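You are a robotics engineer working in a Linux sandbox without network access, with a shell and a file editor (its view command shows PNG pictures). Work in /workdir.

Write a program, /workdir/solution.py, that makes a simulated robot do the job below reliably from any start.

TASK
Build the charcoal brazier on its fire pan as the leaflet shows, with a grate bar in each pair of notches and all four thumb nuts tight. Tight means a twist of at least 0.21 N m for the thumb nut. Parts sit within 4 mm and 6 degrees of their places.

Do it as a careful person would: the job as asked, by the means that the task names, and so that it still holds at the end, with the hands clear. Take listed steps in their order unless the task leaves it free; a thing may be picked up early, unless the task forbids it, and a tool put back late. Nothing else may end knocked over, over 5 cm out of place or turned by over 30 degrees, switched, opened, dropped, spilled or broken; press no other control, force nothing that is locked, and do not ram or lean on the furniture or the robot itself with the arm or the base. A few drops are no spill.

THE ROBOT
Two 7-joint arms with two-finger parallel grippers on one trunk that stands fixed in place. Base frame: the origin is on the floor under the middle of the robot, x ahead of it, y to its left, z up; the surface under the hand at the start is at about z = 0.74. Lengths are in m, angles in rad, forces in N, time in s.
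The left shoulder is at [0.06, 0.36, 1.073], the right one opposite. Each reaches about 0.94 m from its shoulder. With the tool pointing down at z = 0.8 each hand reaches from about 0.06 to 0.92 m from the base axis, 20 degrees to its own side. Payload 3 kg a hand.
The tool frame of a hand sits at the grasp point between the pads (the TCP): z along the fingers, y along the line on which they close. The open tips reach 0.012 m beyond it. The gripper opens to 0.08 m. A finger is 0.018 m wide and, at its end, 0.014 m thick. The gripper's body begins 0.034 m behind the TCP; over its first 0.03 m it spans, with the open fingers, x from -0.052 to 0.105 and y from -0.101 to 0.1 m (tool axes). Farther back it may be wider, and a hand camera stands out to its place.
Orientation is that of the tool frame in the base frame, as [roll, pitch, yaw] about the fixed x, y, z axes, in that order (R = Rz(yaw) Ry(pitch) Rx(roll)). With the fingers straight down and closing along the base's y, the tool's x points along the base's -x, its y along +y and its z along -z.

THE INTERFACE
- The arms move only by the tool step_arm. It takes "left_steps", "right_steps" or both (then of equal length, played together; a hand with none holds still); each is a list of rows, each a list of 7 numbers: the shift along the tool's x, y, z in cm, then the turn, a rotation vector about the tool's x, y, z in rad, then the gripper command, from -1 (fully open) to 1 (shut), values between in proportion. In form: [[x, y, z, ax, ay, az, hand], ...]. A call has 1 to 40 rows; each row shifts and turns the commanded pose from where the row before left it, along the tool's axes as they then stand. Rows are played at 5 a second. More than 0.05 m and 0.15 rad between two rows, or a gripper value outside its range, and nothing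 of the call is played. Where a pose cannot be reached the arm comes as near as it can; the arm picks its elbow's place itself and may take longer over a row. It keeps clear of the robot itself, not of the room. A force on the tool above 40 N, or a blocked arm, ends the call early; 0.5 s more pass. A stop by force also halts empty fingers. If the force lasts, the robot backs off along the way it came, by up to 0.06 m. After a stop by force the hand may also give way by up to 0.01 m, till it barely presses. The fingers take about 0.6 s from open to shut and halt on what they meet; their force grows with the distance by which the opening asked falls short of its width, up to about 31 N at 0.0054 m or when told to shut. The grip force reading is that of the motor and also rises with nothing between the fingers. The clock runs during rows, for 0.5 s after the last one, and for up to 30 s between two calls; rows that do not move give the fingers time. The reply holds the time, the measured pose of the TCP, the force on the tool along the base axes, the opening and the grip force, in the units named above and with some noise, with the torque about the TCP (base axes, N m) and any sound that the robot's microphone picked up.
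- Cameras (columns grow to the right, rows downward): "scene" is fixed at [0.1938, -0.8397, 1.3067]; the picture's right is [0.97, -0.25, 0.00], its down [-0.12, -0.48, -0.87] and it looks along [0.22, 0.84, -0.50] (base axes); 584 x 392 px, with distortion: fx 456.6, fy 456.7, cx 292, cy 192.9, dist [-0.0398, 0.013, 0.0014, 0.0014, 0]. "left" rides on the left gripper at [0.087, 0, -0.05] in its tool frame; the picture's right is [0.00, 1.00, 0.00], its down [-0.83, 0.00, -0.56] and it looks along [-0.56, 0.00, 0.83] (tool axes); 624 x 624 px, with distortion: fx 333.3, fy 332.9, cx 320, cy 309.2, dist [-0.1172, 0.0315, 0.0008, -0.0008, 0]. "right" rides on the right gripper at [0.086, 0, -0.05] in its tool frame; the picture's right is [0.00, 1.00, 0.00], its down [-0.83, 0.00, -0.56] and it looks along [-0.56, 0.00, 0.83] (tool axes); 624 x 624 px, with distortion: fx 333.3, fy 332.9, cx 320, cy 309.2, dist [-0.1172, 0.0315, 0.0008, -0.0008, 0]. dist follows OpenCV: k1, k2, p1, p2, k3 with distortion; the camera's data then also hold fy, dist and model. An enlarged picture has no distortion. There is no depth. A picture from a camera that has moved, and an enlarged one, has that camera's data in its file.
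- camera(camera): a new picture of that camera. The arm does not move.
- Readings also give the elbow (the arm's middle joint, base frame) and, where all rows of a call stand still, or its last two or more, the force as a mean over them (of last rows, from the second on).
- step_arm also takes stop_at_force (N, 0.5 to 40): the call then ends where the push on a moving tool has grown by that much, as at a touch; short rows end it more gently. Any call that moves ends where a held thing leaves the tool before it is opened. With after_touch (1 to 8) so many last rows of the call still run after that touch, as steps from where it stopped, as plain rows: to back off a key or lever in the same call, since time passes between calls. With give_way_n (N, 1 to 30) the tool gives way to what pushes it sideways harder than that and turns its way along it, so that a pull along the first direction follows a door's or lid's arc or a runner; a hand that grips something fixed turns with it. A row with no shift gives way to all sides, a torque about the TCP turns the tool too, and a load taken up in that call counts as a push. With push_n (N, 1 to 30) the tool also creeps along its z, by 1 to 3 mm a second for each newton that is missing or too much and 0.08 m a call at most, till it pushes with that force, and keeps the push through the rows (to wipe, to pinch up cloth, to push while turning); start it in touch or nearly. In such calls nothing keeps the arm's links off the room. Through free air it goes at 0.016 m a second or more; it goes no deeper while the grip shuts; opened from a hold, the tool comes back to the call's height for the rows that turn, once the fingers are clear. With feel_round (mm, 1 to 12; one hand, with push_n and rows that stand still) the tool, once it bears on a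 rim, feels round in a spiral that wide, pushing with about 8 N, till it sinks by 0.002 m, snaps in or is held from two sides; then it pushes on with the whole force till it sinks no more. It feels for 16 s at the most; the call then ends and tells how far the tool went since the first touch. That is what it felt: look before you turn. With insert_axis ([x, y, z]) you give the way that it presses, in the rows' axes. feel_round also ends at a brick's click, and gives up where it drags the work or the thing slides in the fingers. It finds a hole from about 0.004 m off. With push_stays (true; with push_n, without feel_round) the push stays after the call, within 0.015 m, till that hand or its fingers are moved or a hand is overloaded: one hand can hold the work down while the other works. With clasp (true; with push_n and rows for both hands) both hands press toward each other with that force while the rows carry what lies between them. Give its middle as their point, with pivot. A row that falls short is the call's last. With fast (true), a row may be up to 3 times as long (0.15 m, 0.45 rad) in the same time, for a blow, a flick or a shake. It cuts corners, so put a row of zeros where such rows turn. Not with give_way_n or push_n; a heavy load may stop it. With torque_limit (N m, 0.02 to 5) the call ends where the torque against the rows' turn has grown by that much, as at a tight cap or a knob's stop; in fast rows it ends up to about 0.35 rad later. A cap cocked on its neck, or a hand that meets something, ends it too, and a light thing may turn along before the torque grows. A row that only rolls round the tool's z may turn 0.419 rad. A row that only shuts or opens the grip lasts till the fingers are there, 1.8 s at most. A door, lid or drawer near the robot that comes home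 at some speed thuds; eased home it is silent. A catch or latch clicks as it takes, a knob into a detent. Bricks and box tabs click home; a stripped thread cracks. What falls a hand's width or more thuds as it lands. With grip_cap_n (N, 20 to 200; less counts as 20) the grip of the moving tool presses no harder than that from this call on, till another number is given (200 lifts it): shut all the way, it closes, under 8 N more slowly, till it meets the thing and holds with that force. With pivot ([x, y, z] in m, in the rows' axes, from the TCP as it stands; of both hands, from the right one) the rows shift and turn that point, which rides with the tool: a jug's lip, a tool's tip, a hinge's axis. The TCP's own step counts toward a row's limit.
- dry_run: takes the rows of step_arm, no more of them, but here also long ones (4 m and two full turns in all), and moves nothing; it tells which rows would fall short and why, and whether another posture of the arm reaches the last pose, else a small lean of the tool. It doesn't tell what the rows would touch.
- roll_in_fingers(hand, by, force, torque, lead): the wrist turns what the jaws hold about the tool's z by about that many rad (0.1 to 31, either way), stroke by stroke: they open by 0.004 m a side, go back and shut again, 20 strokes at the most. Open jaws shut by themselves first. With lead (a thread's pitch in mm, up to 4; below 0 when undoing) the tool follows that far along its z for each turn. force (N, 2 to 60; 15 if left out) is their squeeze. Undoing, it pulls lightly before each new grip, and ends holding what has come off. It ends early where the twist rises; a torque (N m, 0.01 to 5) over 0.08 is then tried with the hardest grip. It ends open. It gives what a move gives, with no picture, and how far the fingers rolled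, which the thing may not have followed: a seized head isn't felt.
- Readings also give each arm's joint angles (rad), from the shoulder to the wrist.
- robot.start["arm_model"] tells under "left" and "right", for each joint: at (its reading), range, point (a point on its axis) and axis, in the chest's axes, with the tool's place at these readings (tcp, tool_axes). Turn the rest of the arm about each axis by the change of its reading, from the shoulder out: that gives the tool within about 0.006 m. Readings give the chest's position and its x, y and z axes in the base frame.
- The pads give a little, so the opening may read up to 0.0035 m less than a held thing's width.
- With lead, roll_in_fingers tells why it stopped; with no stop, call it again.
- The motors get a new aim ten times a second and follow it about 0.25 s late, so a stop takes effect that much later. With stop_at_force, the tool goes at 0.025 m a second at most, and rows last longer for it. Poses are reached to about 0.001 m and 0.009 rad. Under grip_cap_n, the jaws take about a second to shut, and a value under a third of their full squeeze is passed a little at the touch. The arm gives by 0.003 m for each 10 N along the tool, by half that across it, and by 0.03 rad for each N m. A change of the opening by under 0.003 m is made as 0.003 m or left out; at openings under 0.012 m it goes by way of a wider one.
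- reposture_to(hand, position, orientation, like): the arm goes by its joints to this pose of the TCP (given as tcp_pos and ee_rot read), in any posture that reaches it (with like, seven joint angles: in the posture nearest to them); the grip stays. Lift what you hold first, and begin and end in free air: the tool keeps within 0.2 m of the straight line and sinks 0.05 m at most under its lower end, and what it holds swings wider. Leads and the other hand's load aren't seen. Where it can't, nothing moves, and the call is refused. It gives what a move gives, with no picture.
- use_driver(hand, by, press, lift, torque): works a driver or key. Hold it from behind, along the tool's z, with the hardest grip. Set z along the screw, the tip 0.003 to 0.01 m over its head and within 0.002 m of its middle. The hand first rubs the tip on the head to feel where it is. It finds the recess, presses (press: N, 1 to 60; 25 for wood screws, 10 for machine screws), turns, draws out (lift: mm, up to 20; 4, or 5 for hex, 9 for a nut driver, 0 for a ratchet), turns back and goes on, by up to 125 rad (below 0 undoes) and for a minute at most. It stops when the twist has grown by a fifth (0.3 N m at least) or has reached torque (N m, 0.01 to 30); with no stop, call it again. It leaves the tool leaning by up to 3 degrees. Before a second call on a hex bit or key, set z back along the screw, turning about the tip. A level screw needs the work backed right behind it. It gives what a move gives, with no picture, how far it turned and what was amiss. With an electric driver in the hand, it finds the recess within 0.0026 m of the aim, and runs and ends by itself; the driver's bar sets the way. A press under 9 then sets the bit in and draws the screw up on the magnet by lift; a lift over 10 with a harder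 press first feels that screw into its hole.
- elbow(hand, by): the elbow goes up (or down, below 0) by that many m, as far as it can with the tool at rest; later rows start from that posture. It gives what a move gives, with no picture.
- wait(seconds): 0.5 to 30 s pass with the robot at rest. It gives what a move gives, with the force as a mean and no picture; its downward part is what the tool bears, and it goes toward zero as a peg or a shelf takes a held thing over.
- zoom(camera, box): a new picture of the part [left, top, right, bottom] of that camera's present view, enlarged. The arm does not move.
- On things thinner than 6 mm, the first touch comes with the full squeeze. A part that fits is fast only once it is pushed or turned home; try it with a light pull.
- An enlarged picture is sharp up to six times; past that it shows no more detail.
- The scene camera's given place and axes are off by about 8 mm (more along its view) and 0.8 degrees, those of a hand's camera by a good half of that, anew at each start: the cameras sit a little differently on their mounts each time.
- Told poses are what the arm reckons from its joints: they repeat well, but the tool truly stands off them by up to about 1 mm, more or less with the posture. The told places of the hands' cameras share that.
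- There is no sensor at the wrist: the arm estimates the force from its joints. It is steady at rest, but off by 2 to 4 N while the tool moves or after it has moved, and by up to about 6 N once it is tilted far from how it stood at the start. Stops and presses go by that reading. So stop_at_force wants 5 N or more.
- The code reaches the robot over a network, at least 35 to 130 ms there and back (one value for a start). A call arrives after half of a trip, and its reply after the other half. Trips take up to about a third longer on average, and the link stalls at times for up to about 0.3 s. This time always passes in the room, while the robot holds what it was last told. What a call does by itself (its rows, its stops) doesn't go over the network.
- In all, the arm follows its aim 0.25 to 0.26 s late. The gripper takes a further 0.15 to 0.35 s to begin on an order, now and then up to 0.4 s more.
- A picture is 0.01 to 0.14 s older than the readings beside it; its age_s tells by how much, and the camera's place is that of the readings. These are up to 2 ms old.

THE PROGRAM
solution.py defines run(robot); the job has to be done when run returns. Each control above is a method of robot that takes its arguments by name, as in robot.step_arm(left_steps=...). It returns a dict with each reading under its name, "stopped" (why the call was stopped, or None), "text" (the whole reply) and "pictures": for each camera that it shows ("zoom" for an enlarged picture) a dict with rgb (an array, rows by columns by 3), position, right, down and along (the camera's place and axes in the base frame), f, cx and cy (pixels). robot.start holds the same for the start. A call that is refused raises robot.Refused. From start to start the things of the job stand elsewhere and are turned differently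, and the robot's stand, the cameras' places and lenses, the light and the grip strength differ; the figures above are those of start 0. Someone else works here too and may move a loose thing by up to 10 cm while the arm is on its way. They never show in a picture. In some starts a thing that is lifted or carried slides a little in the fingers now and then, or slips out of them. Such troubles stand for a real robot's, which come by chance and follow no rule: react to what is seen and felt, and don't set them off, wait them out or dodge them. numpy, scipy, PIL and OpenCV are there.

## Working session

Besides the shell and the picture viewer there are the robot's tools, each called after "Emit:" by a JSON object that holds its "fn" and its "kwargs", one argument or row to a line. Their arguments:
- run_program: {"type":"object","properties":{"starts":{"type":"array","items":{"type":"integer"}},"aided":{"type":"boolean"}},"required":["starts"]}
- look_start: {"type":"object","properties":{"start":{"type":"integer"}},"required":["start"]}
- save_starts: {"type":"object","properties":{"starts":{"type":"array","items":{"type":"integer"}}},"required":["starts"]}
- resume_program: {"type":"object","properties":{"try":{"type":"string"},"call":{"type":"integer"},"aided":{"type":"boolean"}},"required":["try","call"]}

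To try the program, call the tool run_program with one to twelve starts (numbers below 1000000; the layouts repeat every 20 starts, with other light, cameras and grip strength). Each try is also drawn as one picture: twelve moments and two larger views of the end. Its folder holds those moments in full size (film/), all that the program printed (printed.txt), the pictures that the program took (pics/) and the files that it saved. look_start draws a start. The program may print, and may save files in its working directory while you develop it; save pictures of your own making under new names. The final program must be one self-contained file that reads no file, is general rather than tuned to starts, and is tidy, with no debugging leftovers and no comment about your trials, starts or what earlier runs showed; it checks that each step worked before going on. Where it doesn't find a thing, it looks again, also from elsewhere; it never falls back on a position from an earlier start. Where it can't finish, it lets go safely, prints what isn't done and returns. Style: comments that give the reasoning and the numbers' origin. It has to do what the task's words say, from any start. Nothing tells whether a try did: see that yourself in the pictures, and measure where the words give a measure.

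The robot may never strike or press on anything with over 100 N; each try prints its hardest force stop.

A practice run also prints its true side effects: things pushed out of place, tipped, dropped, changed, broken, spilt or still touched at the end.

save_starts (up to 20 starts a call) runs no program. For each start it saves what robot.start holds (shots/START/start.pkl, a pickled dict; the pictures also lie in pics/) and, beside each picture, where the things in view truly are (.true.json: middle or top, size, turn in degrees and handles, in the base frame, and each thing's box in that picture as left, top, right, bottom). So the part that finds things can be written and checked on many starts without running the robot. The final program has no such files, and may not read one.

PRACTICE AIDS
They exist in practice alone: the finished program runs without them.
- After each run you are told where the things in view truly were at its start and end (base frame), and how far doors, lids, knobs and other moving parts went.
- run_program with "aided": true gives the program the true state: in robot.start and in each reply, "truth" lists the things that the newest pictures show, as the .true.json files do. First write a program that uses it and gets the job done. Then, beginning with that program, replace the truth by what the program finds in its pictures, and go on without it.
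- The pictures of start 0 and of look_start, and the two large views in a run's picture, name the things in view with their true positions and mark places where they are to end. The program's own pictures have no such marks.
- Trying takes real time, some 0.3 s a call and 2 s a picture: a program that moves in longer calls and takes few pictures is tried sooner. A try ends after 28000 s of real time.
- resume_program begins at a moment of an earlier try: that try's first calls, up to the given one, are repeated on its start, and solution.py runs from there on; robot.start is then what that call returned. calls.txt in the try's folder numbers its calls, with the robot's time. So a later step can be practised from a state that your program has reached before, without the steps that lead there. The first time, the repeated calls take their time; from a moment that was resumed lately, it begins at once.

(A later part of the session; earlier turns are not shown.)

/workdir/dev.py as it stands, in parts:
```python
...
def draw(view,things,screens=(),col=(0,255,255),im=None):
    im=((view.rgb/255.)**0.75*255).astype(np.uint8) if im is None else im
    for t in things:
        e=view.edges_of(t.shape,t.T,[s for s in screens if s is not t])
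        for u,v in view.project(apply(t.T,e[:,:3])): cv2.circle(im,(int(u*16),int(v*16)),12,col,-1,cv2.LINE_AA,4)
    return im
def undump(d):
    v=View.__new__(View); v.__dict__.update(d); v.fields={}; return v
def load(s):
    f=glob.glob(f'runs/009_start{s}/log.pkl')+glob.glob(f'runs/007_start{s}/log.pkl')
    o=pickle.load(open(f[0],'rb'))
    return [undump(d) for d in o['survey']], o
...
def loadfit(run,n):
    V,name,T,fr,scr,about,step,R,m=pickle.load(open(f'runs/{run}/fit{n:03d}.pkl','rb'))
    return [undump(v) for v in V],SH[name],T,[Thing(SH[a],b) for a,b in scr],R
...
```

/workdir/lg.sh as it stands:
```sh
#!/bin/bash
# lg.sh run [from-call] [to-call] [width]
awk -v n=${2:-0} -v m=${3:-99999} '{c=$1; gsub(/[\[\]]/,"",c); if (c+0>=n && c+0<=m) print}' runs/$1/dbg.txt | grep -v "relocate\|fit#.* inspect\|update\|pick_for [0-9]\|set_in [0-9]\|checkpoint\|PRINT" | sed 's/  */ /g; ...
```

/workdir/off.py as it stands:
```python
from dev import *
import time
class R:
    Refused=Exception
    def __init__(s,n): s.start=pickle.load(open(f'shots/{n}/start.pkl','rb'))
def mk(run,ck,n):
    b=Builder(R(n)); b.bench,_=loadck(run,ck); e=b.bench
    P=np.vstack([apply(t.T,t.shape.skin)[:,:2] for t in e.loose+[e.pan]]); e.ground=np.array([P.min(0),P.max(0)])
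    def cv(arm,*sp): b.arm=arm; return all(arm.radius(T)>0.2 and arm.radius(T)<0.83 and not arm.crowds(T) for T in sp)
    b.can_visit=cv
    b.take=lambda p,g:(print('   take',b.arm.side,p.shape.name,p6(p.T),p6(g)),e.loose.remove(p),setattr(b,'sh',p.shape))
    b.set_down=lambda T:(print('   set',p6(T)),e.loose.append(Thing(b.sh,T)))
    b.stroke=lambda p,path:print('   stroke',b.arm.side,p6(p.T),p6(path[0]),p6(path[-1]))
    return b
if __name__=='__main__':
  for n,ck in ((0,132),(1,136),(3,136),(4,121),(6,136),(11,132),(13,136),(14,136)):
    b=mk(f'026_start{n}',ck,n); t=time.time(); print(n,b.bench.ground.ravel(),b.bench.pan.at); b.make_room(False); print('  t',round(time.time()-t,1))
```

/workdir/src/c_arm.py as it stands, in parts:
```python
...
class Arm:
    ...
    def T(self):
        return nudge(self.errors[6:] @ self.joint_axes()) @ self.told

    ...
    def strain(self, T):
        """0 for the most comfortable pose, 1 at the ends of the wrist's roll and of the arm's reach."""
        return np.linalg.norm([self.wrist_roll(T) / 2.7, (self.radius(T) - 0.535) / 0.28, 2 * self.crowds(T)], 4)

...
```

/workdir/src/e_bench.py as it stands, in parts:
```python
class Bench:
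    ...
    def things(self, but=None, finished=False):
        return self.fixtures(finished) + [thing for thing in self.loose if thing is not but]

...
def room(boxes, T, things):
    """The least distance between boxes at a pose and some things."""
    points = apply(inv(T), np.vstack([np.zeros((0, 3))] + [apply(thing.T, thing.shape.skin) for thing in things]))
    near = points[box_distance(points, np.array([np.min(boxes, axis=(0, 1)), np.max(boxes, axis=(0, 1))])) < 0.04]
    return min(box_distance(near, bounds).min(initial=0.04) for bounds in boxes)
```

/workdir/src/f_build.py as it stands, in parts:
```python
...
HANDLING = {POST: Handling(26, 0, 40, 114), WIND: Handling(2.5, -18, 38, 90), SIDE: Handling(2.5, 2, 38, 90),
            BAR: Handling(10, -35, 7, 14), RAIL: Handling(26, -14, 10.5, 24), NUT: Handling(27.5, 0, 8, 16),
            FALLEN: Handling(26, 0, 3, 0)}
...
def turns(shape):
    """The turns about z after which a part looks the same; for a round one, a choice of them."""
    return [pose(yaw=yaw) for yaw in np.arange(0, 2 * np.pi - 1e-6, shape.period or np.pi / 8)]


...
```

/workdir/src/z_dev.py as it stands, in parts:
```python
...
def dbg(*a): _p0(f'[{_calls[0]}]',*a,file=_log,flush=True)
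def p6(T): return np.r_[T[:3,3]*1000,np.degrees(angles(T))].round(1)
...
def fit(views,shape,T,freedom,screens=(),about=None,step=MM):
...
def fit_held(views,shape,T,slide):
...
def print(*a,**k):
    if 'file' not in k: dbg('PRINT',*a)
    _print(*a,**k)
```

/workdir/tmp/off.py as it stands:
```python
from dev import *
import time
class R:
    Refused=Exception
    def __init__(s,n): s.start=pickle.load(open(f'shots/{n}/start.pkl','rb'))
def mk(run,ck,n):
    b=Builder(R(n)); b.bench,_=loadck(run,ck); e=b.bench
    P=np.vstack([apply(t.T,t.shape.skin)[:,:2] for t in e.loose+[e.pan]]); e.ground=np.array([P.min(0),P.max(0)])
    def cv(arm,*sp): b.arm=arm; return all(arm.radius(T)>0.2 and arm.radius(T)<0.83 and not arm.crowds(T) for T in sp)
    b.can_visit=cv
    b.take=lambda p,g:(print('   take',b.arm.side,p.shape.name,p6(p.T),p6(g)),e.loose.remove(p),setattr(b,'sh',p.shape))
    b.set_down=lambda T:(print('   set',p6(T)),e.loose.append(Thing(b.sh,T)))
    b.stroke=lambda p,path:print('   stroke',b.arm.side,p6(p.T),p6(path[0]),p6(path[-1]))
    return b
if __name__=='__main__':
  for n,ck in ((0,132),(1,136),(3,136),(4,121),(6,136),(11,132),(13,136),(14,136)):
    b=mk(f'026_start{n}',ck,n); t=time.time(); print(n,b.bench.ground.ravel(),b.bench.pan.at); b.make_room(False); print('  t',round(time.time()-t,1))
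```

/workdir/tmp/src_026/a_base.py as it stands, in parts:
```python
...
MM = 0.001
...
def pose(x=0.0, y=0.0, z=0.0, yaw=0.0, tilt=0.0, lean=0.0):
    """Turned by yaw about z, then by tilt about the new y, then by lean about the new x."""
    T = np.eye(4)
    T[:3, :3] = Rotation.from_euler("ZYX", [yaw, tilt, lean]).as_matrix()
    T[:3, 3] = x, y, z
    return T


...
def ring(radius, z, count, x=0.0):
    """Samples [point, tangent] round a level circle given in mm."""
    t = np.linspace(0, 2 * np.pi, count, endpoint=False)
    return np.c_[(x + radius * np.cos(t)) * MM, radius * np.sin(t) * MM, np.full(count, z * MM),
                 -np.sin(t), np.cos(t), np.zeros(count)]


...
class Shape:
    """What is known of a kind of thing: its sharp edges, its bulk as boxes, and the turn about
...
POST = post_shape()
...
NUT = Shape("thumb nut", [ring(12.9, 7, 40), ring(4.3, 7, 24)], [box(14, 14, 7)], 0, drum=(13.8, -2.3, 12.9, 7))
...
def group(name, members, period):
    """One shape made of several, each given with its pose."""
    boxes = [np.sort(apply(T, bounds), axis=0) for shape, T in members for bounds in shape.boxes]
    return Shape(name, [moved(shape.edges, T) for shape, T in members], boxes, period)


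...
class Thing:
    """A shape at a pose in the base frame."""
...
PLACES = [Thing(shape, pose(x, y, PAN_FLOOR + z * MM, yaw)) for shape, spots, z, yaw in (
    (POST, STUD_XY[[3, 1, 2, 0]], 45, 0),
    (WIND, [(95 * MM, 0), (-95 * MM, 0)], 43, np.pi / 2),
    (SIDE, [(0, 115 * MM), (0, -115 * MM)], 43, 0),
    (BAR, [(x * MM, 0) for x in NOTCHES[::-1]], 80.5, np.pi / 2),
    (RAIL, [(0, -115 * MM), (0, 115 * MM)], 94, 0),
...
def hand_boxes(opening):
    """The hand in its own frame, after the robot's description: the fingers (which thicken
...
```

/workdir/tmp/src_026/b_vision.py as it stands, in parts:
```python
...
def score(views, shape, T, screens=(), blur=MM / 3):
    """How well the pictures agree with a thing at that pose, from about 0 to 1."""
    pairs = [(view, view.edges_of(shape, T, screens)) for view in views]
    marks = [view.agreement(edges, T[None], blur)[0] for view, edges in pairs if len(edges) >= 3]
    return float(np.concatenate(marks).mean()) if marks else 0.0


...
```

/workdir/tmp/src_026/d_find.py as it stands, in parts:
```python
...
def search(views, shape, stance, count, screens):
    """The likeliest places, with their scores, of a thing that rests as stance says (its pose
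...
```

```bash
cd /workdir && ./lg.sh 030_start4 130 330 170; echo ......; ./lg.sh 030_start4 860 1000 200
```

```text
[131] unwind left
[143] take left post [415.6 -267.8 -152.2] w 0.0257 g 40.4 F [-0.1 -0.3 0.3]
[146] true in hand [0.1 0.4 -39.7] tilt 1
[150] measure_pan [399.2 160.2 -0. ] [0.72, 0.74, 0.73, 0.71] #7
[153] true in hand [-0.3 0.5 -39.4] tilt 0
[154] fit#8 held 0.88 [0.3 -39.1] -> [-0.7 -0.8 -39.1 -0. -0.2 0.7]
[154] fit#9 held 0.88 [0.3 -39.1] -> [-0.7 -0.8 -39.1 0. -0.2 0.7]
[161] lower 0.2 [] [-0.2 -0.4 0.2 -0.1 -0.2 -0.1] [0.2 -0.4 1.5]
[171] inspect [-0.1 -0.4 -0. -0. 0. 0. ]
[176] unwind right
[188] take right post [248.8 40.7 144. ] w 0.0257 g 39.7 F [0.6 -0.8 -0.9]
[191] true in hand [0.1 0.2 -39.7] tilt 1
[195] measure_pan [400.2 160.6 -0. ] [0.67, 0.63, 0.73, 0.65] #17
[198] true in hand [0.1 0.8 -40. ] tilt 1
[199] fit#18 held 0.81 [0.3 -41.1] -> [0.8 0.6 -40.8 -0. -0.4 0.6]
[199] fit#19 held 0.81 [0.3 -41.1] -> [0.8 0.6 -40.8 -0. -0.4 0.6]
[205] lower 98.2 [] [-0.7 -1.3 98.2 0.1 0.1 -0.3] [1.7 -1.4 0.1]
[206] step_arm right p [0.3049 0.2755 0.8667] F [0.7, -0.7, -1.0] w 0.0257 | went: [-0.0005, 0.0004, -0.08]
[207] lower 0.2 [] [0.5 0.5 0.2 0.1 0.2 0.1] [1.1 -1.2 -0.3]
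[217] inspect [-0. -0.4 0. 0.2 0. 0. ]
[218] shunt False post [311.5 -46.5 785. 83.7 0. 0. ]
[218] shunt False post [260.2 -37.3 785. 68.7 0. 0. ]
[218] push False [311.5 -46.5 785. 83.7 0. 0. ]
[218] push False [260.2 -37.3 785. 68.7 0. 0. ]
[218] pick_for TROUBLE no post was found that can be taken
[227] measure_pan [400. 160.7 -0.1] [0.69, 0.68, 0.51, 0.38] #25
[243] unwind left
[255] fit#26 find_plates rack 0.53 [-0.1 0.2 0. -0. 0. 0. ]
[259] unwind right
[267] inspect None
[279] take right post [260.9 -36.7 66. ] w 0.0257 g 40.1 F [1. -0.4 -1.8]
[282] true in hand [-0.5 -0.3 -39.6] tilt 0
[286] measure_pan [400.2 160.4 -0. ] [0.69, 0.61, 0.73, 0.61] #34
[289] true in hand [-0.9 -0.1 -40.2] tilt 1
[290] fit#35 held 0.85 [0.2 -41.2] -> [-0.3 -0.2 -40.9 0.2 -0. -0.3]
[290] fit#36 held 0.85 [0.2 -41.2] -> [-0.3 -0.2 -40.9 0.2 -0. -0.3]
[297] lower 0.2 [] [0.5 0.8 0.2 -0.3 -0. -0. ] [1.4 0.1 0.7]
[307] inspect [-0.6 1. 0. -0.2 0. 0. ]
[320] take right post [312.2 -46.1 81.8] w 0.0257 g 39.9 F [-0.3 -0.9 -1.4]
[323] true in hand [-0.3 -0.2 -39.5] tilt 0
[327] measure_pan [400. 160.4 -0. ] [0.69, 0.59, 0.69, 0.61] #44
[330] true in hand [-0.2 -0.5 -39.5] tilt 1
......
[862] unwind left
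[873] unwind left
[889] unwind right
[901] stroke [197.2 418.1 757.9 4.4 29.8 -0. ] [282.6 414.8 757.9 -18.5 29.8 0. ]
[901] push True [222.9 328.7 748. 94.5 0. 0. ]
[901] shunt False grate bar [230.1 329.8 748. 91.1 0. 0. ]
[905] unwind left
[916] unwind left
[932] unwind right
[944] stroke [210.4 420. 757.9 1.1 29.8 -0. ] [295.5 411.7 757.9 -21.9 29.8 0. ]
[944] push True [230.9 329.5 748. 90.9 0. 0. ]
[948] unwind left
[959] take left grate bar [271.4 324.8 72.7] w 0.0097 g 40.3 F [1.4 -0.4 -3.5]
[960] dry travel left: row 1 (row 1: the arm would meet the robot's body; short by 0.034 m and 0.0 rad; another posture of the arm reaches the last
[961] dry travel left: row 1 (row 1: the arm would meet the robot's body; short by 0.034 m and 0.0 rad; another posture of the arm reaches the last
[961] set_down TROUBLE the left arm finds no way to where it is needed
[961] shunt TROUBLE the left arm finds no way to where it is needed
[961] pick_for TROUBLE the left arm finds no way to where it is needed
[962] dry put_back left: row 1 (row 1: the arm would meet the robot's body; short by 0.034 m and 0.0 rad; another posture of the arm reaches the last
[963] dry put_back left: row 1 (row 1: the arm would meet the robot's body; short by 0.034 m and 0.0 rad; another posture of the arm reaches the last
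[964] dry put_back left: row 1 (row 1: the arm would meet the robot's body; short by 0.034 m and 0.0 rad; another posture of the arm reaches the last
[965] dry put_back left: row 1 (row 1: the arm would meet the robot's body; short by 0.034 m and 0.0 rad; another posture of the arm reaches the last
[966] dry put_back left: row 1 (row 1: the arm would meet the robot's body; short by 0.034 m and 0.0 rad; another posture of the arm reaches the last
[967] dry put_back left: row 1 (row 1: the arm would meet the robot's body; short by 0.034 m and 0.0 rad; another posture of the arm reaches the last
[968] dry put_back left: row 1 (row 1: the arm would meet the robot's body; short by 0.034 m and 0.0 rad; another posture of the arm reaches the last
[969] dry put_back left: row 1 (row 1: the arm would meet the robot's body; short by 0.034 m and 0.0 rad; another posture of the arm reaches the last
[970] dry put_back left: row 1 (row 1: the arm would meet the robot's body; short by 0.034 m and 0.0 rad; another posture of the arm reaches the last
[971] dry put_back left: row 1 (row 1: the arm would meet the robot's body; short by 0.034 m and 0.0 rad; another posture of the arm reaches the last
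[972] dry travel left: row 1 (row 1: the arm would meet the robot's body; short by 0.034 m and 0.0 rad; another posture of the arm reaches the last
[973] dry travel left: row 1 (row 1: the arm would meet the robot's body; short by 0.034 m and 0.0 rad; another posture of the arm reaches the last
[973] set_down TROUBLE the left arm finds no way to where it is needed
[974] dry put_back left: row 1 (row 1: the arm would meet the robot's body; short by 0.034 m and 0.0 rad; another posture of the arm reaches the last
[975] dry put_back left: row 1 (row 1: the arm would meet the robot's body; short by 0.034 m and 0.0 rad; another posture of the arm reaches the last
[976] dry put_back left: row 1 (row 1: the arm would meet the robot's body; short by 0.034 m and 0.0 rad; another posture of the arm reaches the last
[977] dry put_back left: row 1 (row 1: the arm would meet the robot's body; short by 0.034 m and 0.0 rad; another posture of the arm reaches the last
[978] dry put_back left: row 1 (row 1: the arm would meet the robot's body; short by 0.034 m and 0.0 rad; another posture of the arm reaches the last
[979] dry put_back left: row 1 (row 1: the arm would meet the robot's body; short by 0.034 m and 0.0 rad; another posture of the arm reaches the last
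[980] dry put_back left: row 1 (row 1: the arm would meet the robot's body; short by 0.034 m and 0.0 rad; another posture of the arm reaches the last
[981] dry put_back left: row 1 (row 1: the arm would meet the robot's body; short by 0.034 m and 0.0 rad; another posture of the arm reaches the last
[982] dry put_back left: row 1 (row 1: the arm would meet the robot's body; short by 0.034 m and 0.0 rad; another posture of the arm reaches the last
[983] dry put_back left: row 1 (row 1: the arm would meet the robot's body; short by 0.034 m and 0.0 rad; another posture of the arm reaches the last
[984] dry travel left: row 1 (row 1: the arm would meet the robot's body; short by 0.034 m and 0.0 rad; another posture of the arm reaches the last
[985] dry travel left: row 1 (row 1: the arm would meet the robot's body; short by 0.034 m and 0.0 rad; another posture of the arm reaches the last
[985] set_down TROUBLE the left arm finds no way to where it is needed
[986] dry put_back left: row 1 (row 1: the arm would meet the robot's body; short by 0.034 m and 0.0 rad; another posture of the arm reaches the last
[987] dry put_back left: row 1 (row 1: the arm would meet the robot's body; short by 0.034 m and 0.0 rad; another posture of the arm reaches the last
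[988] dry put_back left: row 1 (row 1: the arm would meet the robot's body; short by 0.034 m and 0.0 rad; another posture of the arm reaches the last
[989] dry put_back left: row 1 (row 1: the arm would meet the robot's body; short by 0.034 m and 0.0 rad; another posture of the arm reaches the last
[990] dry put_back left: row 1 (row 1: the arm would meet the robot's body; short by 0.034 m and 0.0 rad; another posture of the arm reaches the last
[991] dry put_back left: row 1 (row 1: the arm would meet the robot's body; short by 0.034 m and 0.0 rad; another posture of the arm reaches the last
[992] dry put_back left: row 1 (row 1: the arm would meet the robot's body; short by 0.034 m and 0.0 rad; another posture of the arm reaches the last
[993] dry put_back left: row 1 (row 1: the arm would meet the robot's body; short by 0.034 m and 0.0 rad; another posture of the arm reaches the last
[994] dry put_back left: row 1 (row 1: the arm would meet the robot's body; short by 0.034 m and 0.0 rad; another posture of the arm reaches the last
[995] dry put_back left: row 1 (row 1: the arm would meet the robot's body; short by 0.034 m and 0.0 rad; another posture of the arm reaches the last
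[996] dry travel left: row 1 (row 1: the arm would meet the robot's body; short by 0.034 m and 0.0 rad; another posture of the arm reaches the last
[997] dry travel left: row 1 (row 1: the arm would meet the robot's body; short by 0.034 m and 0.0 rad; another posture of the arm reaches the last
[997] set_down TROUBLE the left arm finds no way to where it is needed
[998] dry put_back left: row 1 (row 1: the arm would meet the robot's body; short by 0.034 m and 0.0 rad; another posture of the arm reaches the last
[999] dry put_back left: row 1 (row 1: the arm would meet the robot's body; short by 0.034 m and 0.0 rad; another posture of the arm reaches the last
[1000] dry put_back left: row 1 (row 1: the arm would meet the robot's body; short by 0.034 m and 0.0 rad; another posture of the arm reaches the last
```

```bash
cd /workdir && ./lg.sh 030_start1 130 700 170 | grep -v "dry\|unwind" | head -70; ls runs/030_start1/*.pkl | grep ck; grep update runs/030_start1/dbg.txt | tail -1
```

```text
[155] take left thumb nut [601.4 274.1 0. ] w 0.0278 g 22.3 F [1.3 1.1 -1.4]
[159] lower -0.1 [] [-0. -0.8 -0.1 -0. -0.2 -0.1] [-1.1 -0.4 5.5]
[161] set_down [610. 342.2 747. -90. 0. 0. ]
[161] shunt True thumb nut [601.4 274.1 747. 0. 0. 0. ]
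[174] take left thumb nut [600.7 120.2 0. ] w 0.0278 g 22.4 F [0.7 -0.6 -2.1]
[178] lower -0.1 [] [0.4 -0.6 -0.1 -0.3 -0.2 0. ] [-1.3 -0.4 5.4]
[180] set_down [550. 312.2 747. -90. 0. 0. ]
[180] shunt True thumb nut [600.7 120.2 747. 0. 0. 0. ]
[192] step_arm left p [0.4004 -0.128 0.8493] F [2.1, 0.6, -0.4] w 0.0 | the held thing left the tool; the commanded pose is now the measured one
[192] take TROUBLE the post slipped out of the fingers
[202] measure_pan [449.9 111.2 0.1] [0.69, 0.76, 0.56, 0.6] #11
[230] fit#12 find_plates rack 0.55 [0.1 0.5 0. -0.1 0. 0. ]
[242] inspect None
[254] take left post [401.6 -128.5 -122.2] w 0.026 g 22.4 F [0.4 -1.6 -3.3]
[257] true in hand [1. -0.7 -40.1] tilt 0
[261] measure_pan [449.7 111.4 0.1] [0.61, 0.68, 0.73, 0.7] #20
[264] true in hand [1. -0. -39.6] tilt 0
[265] fit#21 held 0.83 [0.6 -40.2] -> [-0.7 -0.6 -39.6 -0.1 -0.4 -0. ]
[265] fit#22 held 0.83 [0.6 -40.2] -> [-0.7 -0.5 -39.6 -0.1 -0.4 -0. ]
[272] lower 0.3 [] [-0.9 0.2 0.3 -0.1 -0.1 -0. ] [1.3 -1.6 -0.4]
[282] inspect [-0.1 0.3 0.2 0.1 0. 0. ]
[295] take left post [313.2 -240.1 -152.8] w 0.026 g 22.0 F [1.4 0.3 -1.7]
[298] true in hand [0. 0.3 -40.1] tilt 1
[302] measure_pan [449.7 111.5 0.1] [0.69, 0.68, 0.74, 0.61] #30
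[305] true in hand [-0.2 0.3 -39.9] tilt 1
[306] fit#31 held 0.83 [-0.3 -40.3] -> [-1.8 -0.2 -40. -0.1 0.2 0.4]
[306] fit#32 held 0.83 [-0.3 -40.3] -> [-1.8 -0.2 -40. -0.1 0.2 0.5]
[313] lower 0.2 [] [0.4 -0.5 0.2 -0.1 0.3 -0. ] [1.2 0. 1. ]
[323] inspect [-0.9 0.3 0. -0.3 0. 0. ]
[336] take left post [393.3 -261.4 -84.8] w 0.026 g 22.1 F [0.9 -0.1 -1.9]
[339] true in hand [1.1 -0.1 -39.1] tilt 0
[343] measure_pan [449.8 111.5 0.1] [0.56, 0.71, 0.74, 0.64] #40
[346] true in hand [0.9 -0.5 -40. ] tilt 0
[347] fit#41 held 0.82 [0.1 -40. ] -> [-0.8 -0.4 -39.8 -0.1 -0. 0. ]
[347] fit#42 held 0.82 [0.1 -40. ] -> [-0.8 -0.4 -39.8 -0.1 0. 0. ]
[354] lower 0.2 [] [-0.1 0.5 0.2 0.2 -0.1 0.1] [1.6 -1.1 1.5]
[364] inspect [0.4 -0.5 -0. 0.5 0. 0. ]
[381] take right post [406. -359. 45.2] w 0.026 g 21.9 F [1.1 -0.1 -1.7]
[383] step_arm right p [0.4427 0.0176 1.0619] F [0.3, -0.6, 0.0] w 0.0 | heard: thud stopped in row 15 (right hand): the held thing left the tool; the commanded pose is n
[383] measure_pan TROUBLE the post slipped out of the fingers
[383] set_in TROUBLE the post slipped out of the fingers
[393] measure_pan [450.4 110.5 -0. ] [0.71, 0.72, 0.47, 0.55] #50
[421] fit#51 find_plates rack 0.52 [-0.4 -0.4 0. -0.1 0. 0. ]
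[433] inspect None
[433] shunt False fallen post [435. -96.5 753. 99.5 0. 0. ]
[433] shunt False fallen post [435. -96.5 753. -80.5 0. 0. ]
[433] shunt False fallen post [435. -96.5 753. -80.5 0. 0. ]
[433] stand_up False [435. -96.5 753. -80.5 0. 0. ]
[433] push False [435. -96.5 753. -80.5 0. 0. ]
[433] pick_for TROUBLE no post was found that can be taken
[442] measure_pan [450.5 110.3 -0. ] [0.7, 0.71, 0.49, 0.58] #57
[470] fit#58 find_plates rack 0.54 [0.1 0.5 0. 0.1 0. 0. ]
[482] inspect None
[482] shunt False fallen post [435.4 -96.8 753. 99.3 0. 0. ]
[482] shunt False fallen post [435.4 -96.8 753. -80.7 0. 0. ]
[482] shunt False fallen post [435.4 -96.8 753. -80.7 0. 0. ]
[482] stand_up False [435.4 -96.8 753. -80.7 0. 0. ]
[482] push False [435.4 -96.8 753. -80.7 0. 0. ]
[482] pick_for TROUBLE no post was found that can be taken
[491] measure_pan [450.6 110.5 -0. ] [0.7, 0.74, 0.46, 0.56] #64
[519] fit#65 find_plates rack 0.55 [0.1 0.1 0. 0. 0. 0. ]
[531] inspect None
[531] shunt False fallen post [435.6 -96.9 753. 99.4 0. 0. ]
[531] shunt False fallen post [435.6 -96.9 753. -80.6 0. 0. ]
[531] shunt False fallen post [435.6 -96.9 753. -80.6 0. 0. ]
[531] stand_up False [435.6 -96.9 753. -80.6 0. 0. ]
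[531] push False [435.6 -96.9 753. -80.6 0. 0. ]
[531] pick_for TROUBLE no post was found that can be taken
[540] measure_pan [450.6 110.5 0. ] [0.67, 0.72, 0.45, 0.54] #71
[568] fit#72 find_plates rack 0.52 [-0.4 -0.8 0. -0. 0. 0. ]
runs/030_start1/ck138.pkl
runs/030_start1/ck283.pkl
runs/030_start1/ck324.pkl
runs/030_start1/ck365.pkl
[715] update [('notched', 466, -218), ('notched', 511, -218), ('vented ', 556, -217), ('vented ', 601, -217), ('fallen ', 435, -96), ('top rai', 476, 409), ('top rai', 652, 468), ('grate b', 429, 423), ('grate b', 291, 427), ('grate b', 337, 406), ('grate b', 386, 391), ('thumb n', 327, -345), ('thumb n', 292, -136), ('thumb n', 548, 312), ('thumb n', 608, 342)] 27s
```

```bash
cd /workdir && ls runs/030_start4/ck*; cat > tmp/t1.py <<'E'
import sys; sys.path.insert(0,'/workdir')
from off import *
b=mk('030_start4',218,4)
for t in b.bench.loose: print(t.shape.name,p6(t.T))
for part in [p for p in b.bench.loose if p.shape is POST]:
    th=b.bench.things(but=part)
    for turn in turns(POST):
        pick=part.T@turn@HANDLING[POST].grasp
        print(p6(pick),[round(a.strain(pick),2) for a in b.arms],round(room(hand_boxes(HANDLING[POST].opening),pick,th)*1000,1), min((round(room(hand_boxes(HANDLING[POST].opening),pick,[t])*1000,1),t.shape.name) for t in th))
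    for arm in b.arms:
        goal=min((PLACES[2].T@turn for turn in turns(POST)),key=lambda T: arm.strain(b.bench.pan.T@T@HANDLING[POST].grasp))
        print(arm.side,arm.strain(b.bench.pan.T@goal@HANDLING[POST].grasp))
E
./py tmp/t1.py
```

```text
runs/030_start4/ck127.pkl
runs/030_start4/ck172.pkl
runs/030_start4/ck218.pkl
runs/030_start4/ck308.pkl
runs/030_start4/ck349.pkl
runs/030_start4/ck528.pkl
runs/030_start4/ck589.pkl
runs/030_start4/ck650.pkl
runs/030_start4/ck711.pkl
runs/030_start4/ck763.pkl
runs/030_start4/ck811.pkl
runs/030_start4/ck859.pkl
notched side plate [ 425.8  -95.1  791.  -114.3    0.     0. ]
notched side plate [ 466.8 -113.6  791.  -114.3    0.     0. ]
vented wind plate [ 507.9 -132.1  791.  -114.3    0.     0. ]
vented wind plate [ 548.9 -150.6  791.  -114.3    0.     0. ]
post [311.5 -46.5 785.   83.7   0.    0. ]
post [260.2 -37.3 785.   68.7   0.    0. ]
top rail [433.9 572.4 744.   91.9   0.    0. ]
top rail [635.7 547.5 744.  157.5   0.    0. ]
grate bar [280.  478.  748.   91.6   0.    0. ]
grate bar [333.9 468.  748.   91.7   0.    0. ]
grate bar [222.1 329.2 748.   94.6   0.    0. ]
grate bar [378.2 437.6 748.   92.9   0.    0. ]
thumb nut [ 329.6 -232.8  747.     0.     0.     0. ]
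thumb nut [477.9 374.  747.    0.    0.    0. ]
thumb nut [568.4  69.1 747.    0.    0.    0. ]
thumb nut [556.1  16.3 747.    0.    0.    0. ]
[311.5 -46.5 825.   83.7   0.    0. ] [np.float64(1.12), np.float64(0.48)] 2.4 (np.float64(2.4), 'post')
[311.5 -46.5 825.  173.7   0.    0. ] [np.float64(0.54), np.float64(0.58)] -15.0 (np.float64(-15.0), 'stud')
[311.5 -46.5 825.  -96.3   0.    0. ] [np.float64(0.2), np.float64(1.09)] -3.5 (np.float64(-3.5), 'stud')
[311.5 -46.5 825.   -6.3   0.    0. ] [np.float64(0.63), np.float64(0.7)] -15.0 (np.float64(-15.0), 'stud')
left 0.05928473468727301
right 0.21292388882509083
[260.2 -37.3 825.   68.7   0.    0. ] [np.float64(1.15), np.float64(0.56)] 2.9 (np.float64(2.9), 'post')
[260.2 -37.3 825.  158.7   0.    0. ] [np.float64(0.61), np.float64(0.58)] -12.2 (np.float64(-12.2), 'stud')
[ 260.2  -37.3  825.  -111.3    0.     0. ] [np.float64(0.32), np.float64(0.97)] -8.0 (np.float64(-8.0), 'stud')
[260.2 -37.3 825.  -21.3   0.    0. ] [np.float64(0.58), np.float64(0.85)] -12.2 (np.float64(-12.2), 'stud')
left 0.05928473468727301
right 0.21292388882509083
```

```bash
cd /workdir && grep -n "top rail" runs/030_start10/dbg.txt | grep "take" ; ./lg.sh 030_start10 700 1000 170 | awk '/take.*top rail/{f=1} f' | grep -v "true in hand\|unwind" | head -50; for r in runs/0{26,27,28,29,30}_start*; do awk '/take.*top rail/{f=1} /take.*(nut|bar|post|plate)/{f=0} f&&/ lower /{printf "%s ", $3}' $r/dbg.txt; echo " $r"; done
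```

```text
243:[886] take left top rail [475.5 366.  -87.7] w 0.0257 g 23.5 F [ 0.3  0.  -4.7] q [ 0.2  0.3 -0.2  2.6  0.3  0.2 -1.8] 0s
274:[1016] take left top rail [558.9 363.3 -95.3] w 0.0257 g 24.0 F [ 2.4  0.9 -3.6] q [ 0.2  0.5 -0.2  2.4  0.2  0.3 -1.9] 0s
305:[1146] take left top rail [476.1 364.3 -87.9] w 0.026 g 23.9 F [ 2.3  1.1 -5.1] q [ 0.2  0.3 -0.2  2.6  0.3  0.2 -1.8] 0s
322:[1203] take left top rail [557.6 361.3 -95.1] w 0.0257 g 23.3 F [ 0.8  0.2 -5.3] q [ 0.4  0.5 -0.4  2.3  0.5  0.4 -2. ] 0s
[886] take left top rail [475.5 366. -87.7] w 0.0257 g 23.5 F [0.3 0. -4.7]
[893] measure_pan [450.9 59.6 -0.1] [0.68, 0.57, 0.75, 0.67] #144
[898] fit#145 held 0.74 [13.8 -9.2] -> [12.5 0.4 -9.5 -0. -0.2 0. ]
[898] fit#146 held 0.74 [13.8 -9.2] -> [12.5 0.4 -9.4 -0. -0.2 0. ]
[915] probe 0 11.1 [2.3 2.8 -2.3]
[916] lower 7.8 [] [0.2 -0.1 7.8 -0.1 -0.3 0. ] [2.3 -0.1 -1.3]
[917] lower 7.8 [] [0.2 -0.1 7.8 -0.1 -0.3 0. ] [1.2 -0.3 -0.7]
[925] measure_pan [450.8 59.4 -0.1] [0.68, 0.6, 0.75, 0.69] #150
[930] fit#151 held 0.69 [13.1 -9.2] -> [12.9 0.4 -9.1 0.2 -0.5 -0. ]
[930] fit#152 held 0.68 [13.1 -9.2] -> [12.8 0.4 -9.2 0.2 -0.4 -0. ]
[947] probe 0 9.8 [2.8 0. -3. ]
[948] lower 7.8 [] [0.1 0.1 7.8 -0.1 -0.1 0.2] [2.2 1.3 -1.6]
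[949] lower 7.8 [] [0.2 0.1 7.8 -0.1 -0.1 0.3] [2.9 0.9 -0.2]
[950] set_in TROUBLE the top rail does not go into its place
[955] lower 0.2 [] [1. 0.1 0.2 -0. -0.2 0.1] [2.8 -0.7 -3.1]
[957] set_down [475.5 366. 744. -87.7 0. 0. ]
[966] measure_pan [450.4 59.3 -0.1] [0.76, 0.68, 0.65, 0.6] #156
 runs/026_start0
 runs/026_start1
2.1  runs/026_start11
0.0 7.8 7.8 -0.1  runs/026_start13
0.4 -0.2  runs/026_start14
-0.1 0.2  runs/026_start3
-0.0 0.3  runs/026_start4
-0.1 -0.6  runs/026_start6
 runs/027_start4
 runs/028_start4
-0.2 0.1  runs/029_start0
 runs/030_start1
7.8 7.8 7.8 7.8 0.2 7.7 7.6 7.6 7.7 -0.1 -0.2 0.1  runs/030_start10
-0.0 -0.1  runs/030_start11
0.2 -0.1  runs/030_start13
-0.1 0.2  runs/030_start15
 runs/030_start4
-0.0 0.1  runs/030_start5
1.2 0.1  runs/030_start7
```

```bash
cd /workdir && for r in runs/0{2[0-9],30}_start*; do [ -f $r/dbg.txt ] || continue; awk -v r=$r '/\] take (left|right)/{t=$0; tc=$1} /held thing left the tool/{print r, tc, substr(t,index(t,"take")+5,42), "->", $1, substr($0,index($0," p ")+3,26), substr($0,index($0,"|"),40)}' $r/dbg.txt; done | sed 's/  */ /g; s/runs\///' | cut -c1-170; head -c 600 runs/030_start1/calls.txt; sed -n 378,386p runs/030_start1/calls.txt | cut -c1-150
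```

```text
022_start0 [156] left post [565.6 137.7 -54.1] w 0.026 g 31 -> [194] [ 0.3346 -0.2154 0.8491] | stopped in row 4 (left hand): the hel
022_start11 [154] left post [594.4 28.9 -61.7] w 0.0259 g 2 -> [193] [ 0.4794 -0.1083 0.8481] | stopped in row 4 (right hand): the he
022_start4 [986] left thumb nut [ 329.3 -233.2 22.5] w 0. -> [1256] [0.3199 0.2602 0.8764] F [ | stopped in row 1 (left hand): the hel
022_start6 [141] right post [ 549.5 -459.1 18.3] w 0.026 -> [231] [ 0.259 -0.2984 0.8505] | stopped in row 4 (left hand): the hel
026_start0 [691] left grate bar [290.9 394.2 85.2] w 0.009 -> [693] [0.2902 0.3941 0.9529] F [ | heard: thud stopped in row 5 (left ha
026_start11 [847] left top rail [426. 358.6 -92.3] w 0.0258 -> [861] [0.3853 0.174 0.9123] F [ | stopped in row 5 (left hand): the hel
029_start0 [1328] left thumb nut [ 551.5 233. -135. ] w 0. -> [1330] [0.5514 0.2328 0.893 ] F [ | stopped in row 4 (left hand): the hel
030_start1 [174] left thumb nut [600.7 120.2 0. ] w 0.027 -> [192] [ 0.4004 -0.128 0.8493] | stopped in row 4 (left hand): the hel
030_start1 [381] right post [ 406. -359. 45.2] w 0.026 -> [383] [0.4427 0.0176 1.0619] F [ | heard: thud stopped in row 15 (right 
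030_start11 [251] right post [ 478.7 -109. 110.4] w 0.0259 -> [292] [ 0.3929 -0.3873 0.85 ] | stopped in row 4 (right hand): the he
030_start11 [251] right post [ 478.7 -109. 110.4] w 0.0259 -> [292] 92] take TROUBLE the right [292] take TROUBLE the right arm was sto
030_start11 [251] right post [ 478.7 -109. 110.4] w 0.0259 -> [292] 92] PRINT Setback: the rig [292] PRINT Setback: the right arm was s
030_start11 [1162] left top rail [501.4 358.6 -76.4] w 0.0258 -> [1164] [0.4774 0.3104 0.9406] F [ | heard: thud stopped in row 7 (left ha
030_start11 [1434] right thumb nut [ 334. -145.1 90. ] w 0 -> [1506] [ 0.2628 -0.2345 0.7816] | stopped in row 4 (right hand): the he
030_start5 [890] left thumb nut [ 351.1 -210.8 157.5] w 0. -> [892] [ 0.3637 -0.19 0.9202] | heard: thud stopped in row 6 (left ha
030_start7 [980] left thumb nut [610. 443.1 -45. ] w 0.027 -> [982] [0.5218 0.2563 1.0042] F [ | heard: thud stopped in row 11 (left h
030_start7 [1044] left thumb nut [613. 303.5 0. ] w 0.027 -> [1046] [0.6123 0.3034 0.8916] F [ | stopped in row 4 (left hand): the hel
030_start7 [1044] left thumb nut [613. 303.5 0. ] w 0.027 -> [1108] [0.6122 0.3037 0.78 ] F [ | stopped in row 4 (left hand): the hel
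1 0.1 s dry_run
2 1.5 s step_arm
3 4.7 s reposture_to
4 6.0 s reposture_to
5 6.2 s dry_run
6 8.4 s step_arm
7 8.5 s camera
8 9.5 s dry_run
9 11.0 s step_arm
10 11.1 s camera
11 11.2 s zoom
12 11.5 s zoom
13 11.8 s zoom
14 12.1 s zoom
15 12.4 s dry_run
16 15.7 s step_arm
17 15.8 s camera
18 16.0 s zoom
19 16.2 s zoom
20 16.5 s zoom
21 16.8 s zoom
22 17.1 s dry_run
23 20.4 s step_arm
24 20.5 s camera
25 20.7 s zoom
26 20.9 s zoom
27 21.1 s zoom
28 21.3 s zoom
29 21.8 s dry_run
30 25.6 s step_arm
31 25.7 s camera
32 25.9 s zoom
33 26.1 s zoom
34 26.3 s zoom
35 26.6 s zoom
36 26.9 s dry_run
37 30.378 506.1 s step_arm
379 508.2 s step_arm
380 509.6 s step_arm
381 511.1 s step_arm
382 511.2 s dry_run
383 514.9 s step_arm
384 516.5 s step_arm
385 517.6 s step_arm
386 517.7 s dry_run
```

```bash
cd /workdir && for r in 029_start0 030_start5 030_start7; do grep "relocate thumb\|take .* thumb\|held" runs/$r/dbg.txt | awk '/relocate thumb/{print} /take .* thumb/{print; f=1} /held [0-9]/&&f{print; f=0}' | sed 's/  */ /g' | cut -c1-90 | tail -20; echo; done
```

```text
[1161] take right thumb nut [ 640.5 -121.5 67.5] w 0.0271 g 31.0 F [ 1.1 0. -2.8] q [ 0.3 
[1171] fit#49 held 0.81 [ 0.2 -10. ] -> [-0.4 1.1 -9.2 -0. -1. 0.4]
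[1203] fit#53 relocate thumb nut 0.74 [0. 0.3 0. 0. 0. 0. ]
[1206] fit#54 relocate thumb nut 0.79 [0.1 0. 0. 0. 0. 0. ]
[1210] take left thumb nut [569.7 220.1 0. ] w 0.0276 g 30.8 F [-0.9 -1.6 -1. ] q [ 0.2 0.
[1220] fit#58 held 0.77 [-0.2 -6.9] -> [-0.1 -0.5 -5.8 -0. -0.3 0.1]
[1252] fit#62 relocate thumb nut 0.77 [ 0.5 -0.2 0. 0. 0. 0. ]
[1255] fit#63 relocate thumb nut 0.86 [-0.2 -0.2 0. 0. 0. 0. ]
[1259] take right thumb nut [ 335.1 -141.1 90. ] w 0.0276 g 30.7 F [ 0.1 -0.1 -2.9] q [ 0.
[1270] fit#68 held 0.81 [-0.4 -9.8] -> [-1.1 0.7 -8.7 -0. -0.2 0.4]
[1303] fit#72 relocate thumb nut 0.72 [0.7 0.5 0. 0. 0. 0. ]
[1306] fit#73 relocate thumb nut 0.83 [-0.1 0.2 0. 0. 0. 0. ]
[1310] take left thumb nut [571.5 33.5 0. ] w 0.0276 g 30.7 F [-0.6 -1.1 -2.7] q [0.4 0.9 
[1321] fit#74 relocate thumb nut 0.79 [-0.1 1.9 0. -0. 0. 0. ]
[1324] fit#75 relocate thumb nut 0.81 [ 0.1 0.3 0. -0. 0. 0. ]
[1328] take left thumb nut [ 551.5 233. -135. ] w 0.0271 g 30.9 F [-1.4 -1.1 -1.3] q [ 0. 
[1385] fit#82 relocate thumb nut 0.71 [-1.9 0.1 0. 0. 0. 0. ]
[1388] fit#83 relocate thumb nut 0.62 [-1.9 0.1 0. 0. 0. 0. ]
[1392] take left thumb nut [ 528. 250.3 -112.5] w 0.0271 g 31.0 F [-2.3 -3.3 0.7] q [ 0.4 
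[1402] fit#87 held 0.54 [-0.1 -6.8] -> [ 3.4 0.4 -9.8 -0. -1.2 0.1]

[883] fit#148 relocate thumb nut 0.79 [0.1 0.6 0. 0. 0. 0. ]
[886] fit#149 relocate thumb nut 0.86 [-0.1 0. 0. 0. 0. 0. ]
[890] take left thumb nut [ 351.1 -210.8 157.5] w 0.0275 g 21.2 F [-0.3 1.6 -2.4] q [ 0.9 
[947] fit#156 relocate thumb nut 0.76 [-0.4 -0.3 0. 0. 0. 0. ]
[950] fit#157 relocate thumb nut 0.82 [-0.2 -0.3 0. 0. 0. 0. ]
[954] take left thumb nut [719.6 428.1 -67.5] w 0.0275 g 21.2 F [-0.9 0.1 -1.1] q [ 0.2 0.
[964] fit#161 held 0.83 [ 0.3 -8.9] -> [-1.1 -0.5 -8.1 -0. -0.6 0.3]
[998] fit#165 relocate thumb nut 0.76 [-0.2 -0.6 0. 0. 0. 0. ]
[1001] fit#166 relocate thumb nut 0.82 [0.1 0.1 0. 0. 0. 0. ]
[1005] take left thumb nut [330.4 57.3 0. ] w 0.0279 g 20.9 F [-1.3 1.6 -1.8] q [ 0.8 0.3 
[1015] fit#170 held 0.77 [-0.1 -7.3] -> [-0.9 -0.8 -6.9 0. -0.2 -0.3]
[1050] fit#174 relocate thumb nut 0.58 [-0.9 -0.8 0. 0. 0. 0. ]
[1053] fit#175 relocate thumb nut 0.57 [-2. 0.2 0. 0. 0. 0. ]
[1057] take right thumb nut [ 395.2 -136.2 90. ] w 0.0272 g 21.1 F [ 0.1 0.6 -1.3] q [ 0.6
[1067] fit#179 held 0.44 [-0. -9.2] -> [ 3.7 0.7 -12.8 0. -1.1 -0. ]
[1105] fit#183 relocate thumb nut 0.81 [-0.5 0.7 0. 0. 0. 0. ]
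[1108] fit#184 relocate thumb nut 0.79 [-0.1 -0.4 0. 0. 0. 0. ]
[1112] take left thumb nut [748.6 354.5 -45. ] w 0.0272 g 21.4 F [-0.9 0.4 -3.2] q [ 0. 0.
[1123] fit#189 held 0.83 [ 0.2 -8.6] -> [ 0.5 -0.9 -11.6 0. 0.1 0.1]

[1040] fit#166 relocate thumb nut 0.89 [-0. -0.1 0. 0. 0. 0. ]
[1044] take left thumb nut [613. 303.5 0. ] w 0.0271 g 40.7 F [-1.2 -0.7 -0.3] q [ 0.3 0.5
[1101] fit#173 relocate thumb nut 0.90 [-0. 0.4 0. 0. 0. 0. ]
[1104] fit#174 relocate thumb nut 0.87 [ 0.3 -0.4 0. 0. 0. 0. ]
[1108] take TROUBLE the thumb nut slipped out of the fingers
[1163] fit#181 relocate thumb nut 0.88 [-0.3 0.2 0. 0. 0. 0. ]
[1166] fit#182 relocate thumb nut 0.88 [-0.1 -0. 0. 0. 0. 0. ]
[1170] take left thumb nut [613. 304.7 -90. ] w 0.0269 g 41.0 F [0.6 0.1 0.4] q [ 0.2 0.5 
[1180] fit#186 held 0.79 [-0.6 -8.4] -> [-0.8 0.2 -7.8 0. -0.3 -0. ]
[1210] fit#190 relocate thumb nut 0.79 [0. 0.7 0. 0. 0. 0. ]
[1213] fit#191 relocate thumb nut 0.89 [0.2 0.3 0. 0. 0. 0. ]
[1217] take left thumb nut [ 321.8 -320.8 -112.5] w 0.0271 g 40.8 F [1. 1.3 1. ] q [ 0.8 1
[1228] fit#196 held 0.82 [ 0.3 -8.4] -> [-1. 0.7 -7.8 -0. -0.2 0.4]
[1259] fit#200 relocate thumb nut 0.74 [0.5 0.8 0. 0. 0. 0. ]
[1262] fit#201 relocate thumb nut 0.84 [-0.1 -0.1 0. 0. 0. 0. ]
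[1266] take left thumb nut [540.4 288.3 0. ] w 0.0276 g 41.1 F [ 0.9 1.4 -0.3] q [-0.1 0.4
[1277] fit#202 relocate thumb nut 0.86 [-0.6 1.3 0. 0. 0. 0. ]
[1280] fit#203 relocate thumb nut 0.86 [ 0.3 -0.4 0. 0. 0. 0. ]
[1284] take left thumb nut [ 580.9 293.9 -112.5] w 0.0271 g 41.3 F [-0.5 -0.5 1.1] q [-0. 
[1295] fit#208 held 0.84 [-0.4 -8.8] -> [-0.9 0.6 -8.2 -0. -0.8 0.7]
```

```bash
cd /workdir && cat > off4.py <<'E'
from off import *
import itertools as it
D=[]
for run,n in (('029_start0',87),('030_start5',179)):
    V,name,T,slide,_,_,_,R_,mk_=pickle.load(open(f'runs/{run}/fit{n:03d}.pkl','rb')); D.append(([undump(v) for v in V],T))
def up(r,z,rc=8.3,rb=(4.3,5.3)): return Shape('upturned nut',[ring(r,z,40),ring(rc,7,28)]+[ring(b,7,16) for b in rb],NUT.boxes,0,drum=(12.9,-7,r,z))
for r,z,rc,rb in [(13.8,2.3,8.3,(4.3,)),(13.6,3.4,8.3,(4.3,)),(13.8,3,8.3,(4.3,)),(13.8,3,8,(4.3,)),(13.8,3,8,(4.3,5.3)),(13.8,3,8,(5.3,)),(13.8,2.3,8,(4.3,)),(13.3,3,8,(4.3,)),(13.3,4,8,(4.3,)),(13.8,4,8.3,(4.3,)),(13.8,3,8.6,(4.3,)),(13.8,3,8.3,())]:
    S=up(r,z,rc,rb); o=[fit_held(V,S,T,4*MM) for V,T in D]
    print(r,z,rc,rb,[(round(m,2),p6(R)[:3].tolist()) for R,m in o])
E
./py off4.py
```

```text
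13.8 2.3 8.3 (4.3,) [(0.49, [4.5, 0.5, -6.9]), (0.4, [4.3, 0.6, -9.6])]
13.6 3.4 8.3 (4.3,) [(0.54, [3.3, 0.6, -6.0]), (0.43, [6.7, 0.8, -11.0])]
13.8 3 8.3 (4.3,) [(0.56, [4.9, 0.3, -8.4]), (0.39, [5.9, 0.6, -10.5])]
13.8 3 8 (4.3,) [(0.45, [1.8, 0.4, -4.8]), (0.31, [5.3, 0.6, -10.1])]
13.8 3 8 (4.3, 5.3) [(0.49, [2.7, 0.3, -5.5]), (0.44, [2.7, 0.6, -8.4])]
13.8 3 8 (5.3,) [(0.6, [2.3, 0.4, -5.3]), (0.54, [2.5, 0.7, -8.3])]
13.8 2.3 8 (4.3,) [(0.45, [1.9, 0.4, -4.9]), (0.33, [3.6, 0.5, -9.1])]
13.3 3 8 (4.3,) [(0.59, [2.8, 0.5, -5.5]), (0.54, [2.9, 0.7, -8.4])]
13.3 4 8 (4.3,) [(0.56, [3.2, 0.9, -6.1]), (0.39, [3.4, 0.5, -8.9])]
13.8 4 8.3 (4.3,) [(0.56, [3.8, 0.6, -6.5]), (0.42, [5.0, 1.0, -10.2])]
13.8 3 8.6 (4.3,) [(0.46, [2.9, 0.2, -5.7]), (0.46, [5.7, 0.6, -10.6])]
13.8 3 8.3 () [(0.55, [2.7, 0.5, -5.6]), (0.55, [2.8, 0.6, -8.6])]
```

```bash
cd /workdir && cat >> off4.py <<'E'
from scipy.optimize import minimize
print()
def sc(p,X):
    S=up(p[0],p[1],p[2],(p[3],)); return [score(V,S,V[0].hand@pose(*(x*MM)),blur=0.25*MM) for (V,T),x in zip(D,X.reshape(2,3))]
for b in (4.3,5.3):
  x0=np.r_[13.4,3,8.1,b,2.7,.5,-5.5,2.8,.6,-8.4]
  r=minimize(lambda x:-sum(sc(x[:4],x[4:])),x0,method='Nelder-Mead',options=dict(initial_simplex=np.vstack([x0,x0+0.3*np.eye(10)]),maxfev=700))
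  print(r.x.round(2),sc(r.x[:4],r.x[4:]))
S=up(*r.x[:3],(r.x[3],))
cv2.imwrite('tmp/a.jpg',np.hstack([draw(V[0],[Thing(S,V[0].hand@pose(*(x*MM)))]) for (V,T),x in zip(D,r.x[4:].reshape(2,3))])[:,:,::-1])
E
sed -i 's/^for r,z,rc,rb in .*/for r,z,rc,rb in []:/' off4.py; ./py off4.py
```

```text
[13.03  3.19  7.97  5.24  2.61  0.43 -5.53  3.05  0.65 -8.56] [0.838223667777393, 0.7636182478195567]
[13.06  3.21  7.97  5.25  2.63  0.42 -5.55  3.2   0.66 -8.66] [0.838034024027154, 0.7613214756254447]
```

View /workdir/tmp/a.jpg

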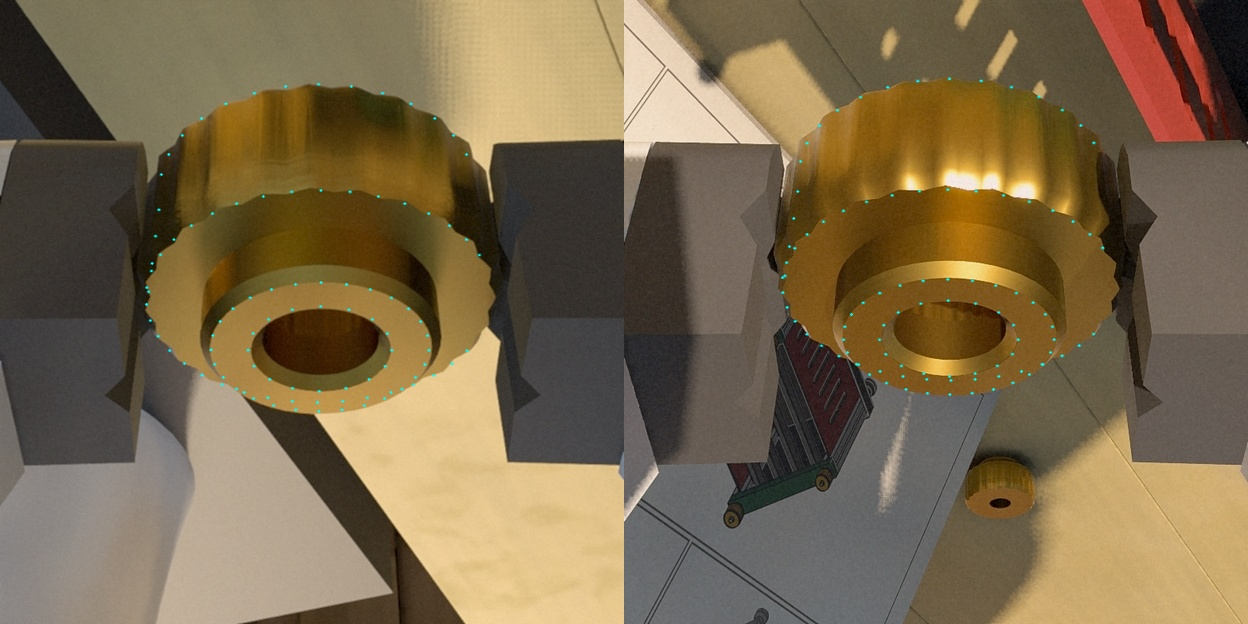

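```bash
cd /workdir && cat > off4.py <<'E'
from off import *
UP=Shape('upturned nut',[ring(13,3.2,40),ring(8,7,28),ring(5.2,7,16)],NUT.boxes,0,drum=(12.9,-7,13,3.2))
import re
o=[]
for run in ('029_start0','030_start5','030_start7','030_start15','030_start11','030_start13'):
    for l in open(f'runs/{run}/dbg.txt'):
        m=re.search(r'fit#(\d+) held',l)
        if not m: continue
        V,name,T,slide,_,_,_,R_,mk_=pickle.load(open(f'runs/{run}/fit{int(m.group(1)):03d}.pkl','rb'))
        if name!='thumb nut' or slide>0.003: continue
        V=[undump(v) for v in V]; R2,m2=fit_held(V,UP,T,4*MM); o.append((round(mk_,2),round(m2,2)))
print(o)
for n in (174,175):
    V,S,T,scr,R_=loadfit('030_start5',n)
    for sh in (NUT,UP):
        R,m=fit(V,sh,T,[.008,.008,0,0,0,0],scr); print(n,sh.name,round(m,2),p6(R)[:2])
E
./py off4.py
```

```text
[(0.81, 0.41), (0.77, 0.4), (0.81, 0.33), (0.54, 0.81), (0.83, 0.44), (0.77, 0.39), (0.44, 0.73), (0.83, 0.4), (0.74, 0.26), (0.79, 0.41), (0.82, 0.44), (0.84, 0.37), (0.73, 0.4), (0.82, 0.45), (0.88, 0.45), (0.86, 0.47), (0.78, 0.37), (0.83, 0.39), (0.79, 0.32), (0.8, 0.35), (0.85, 0.44), (0.83, 0.44), (0.85, 0.44), (0.87, 0.44)]
174 thumb nut 0.58 [ 395.4 -134.1]
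174 upturned nut 0.79 [ 395.4 -132.4]
175 thumb nut 0.57 [ 395.2 -136.2]
175 upturned nut 0.75 [ 395.4 -132.4]
```

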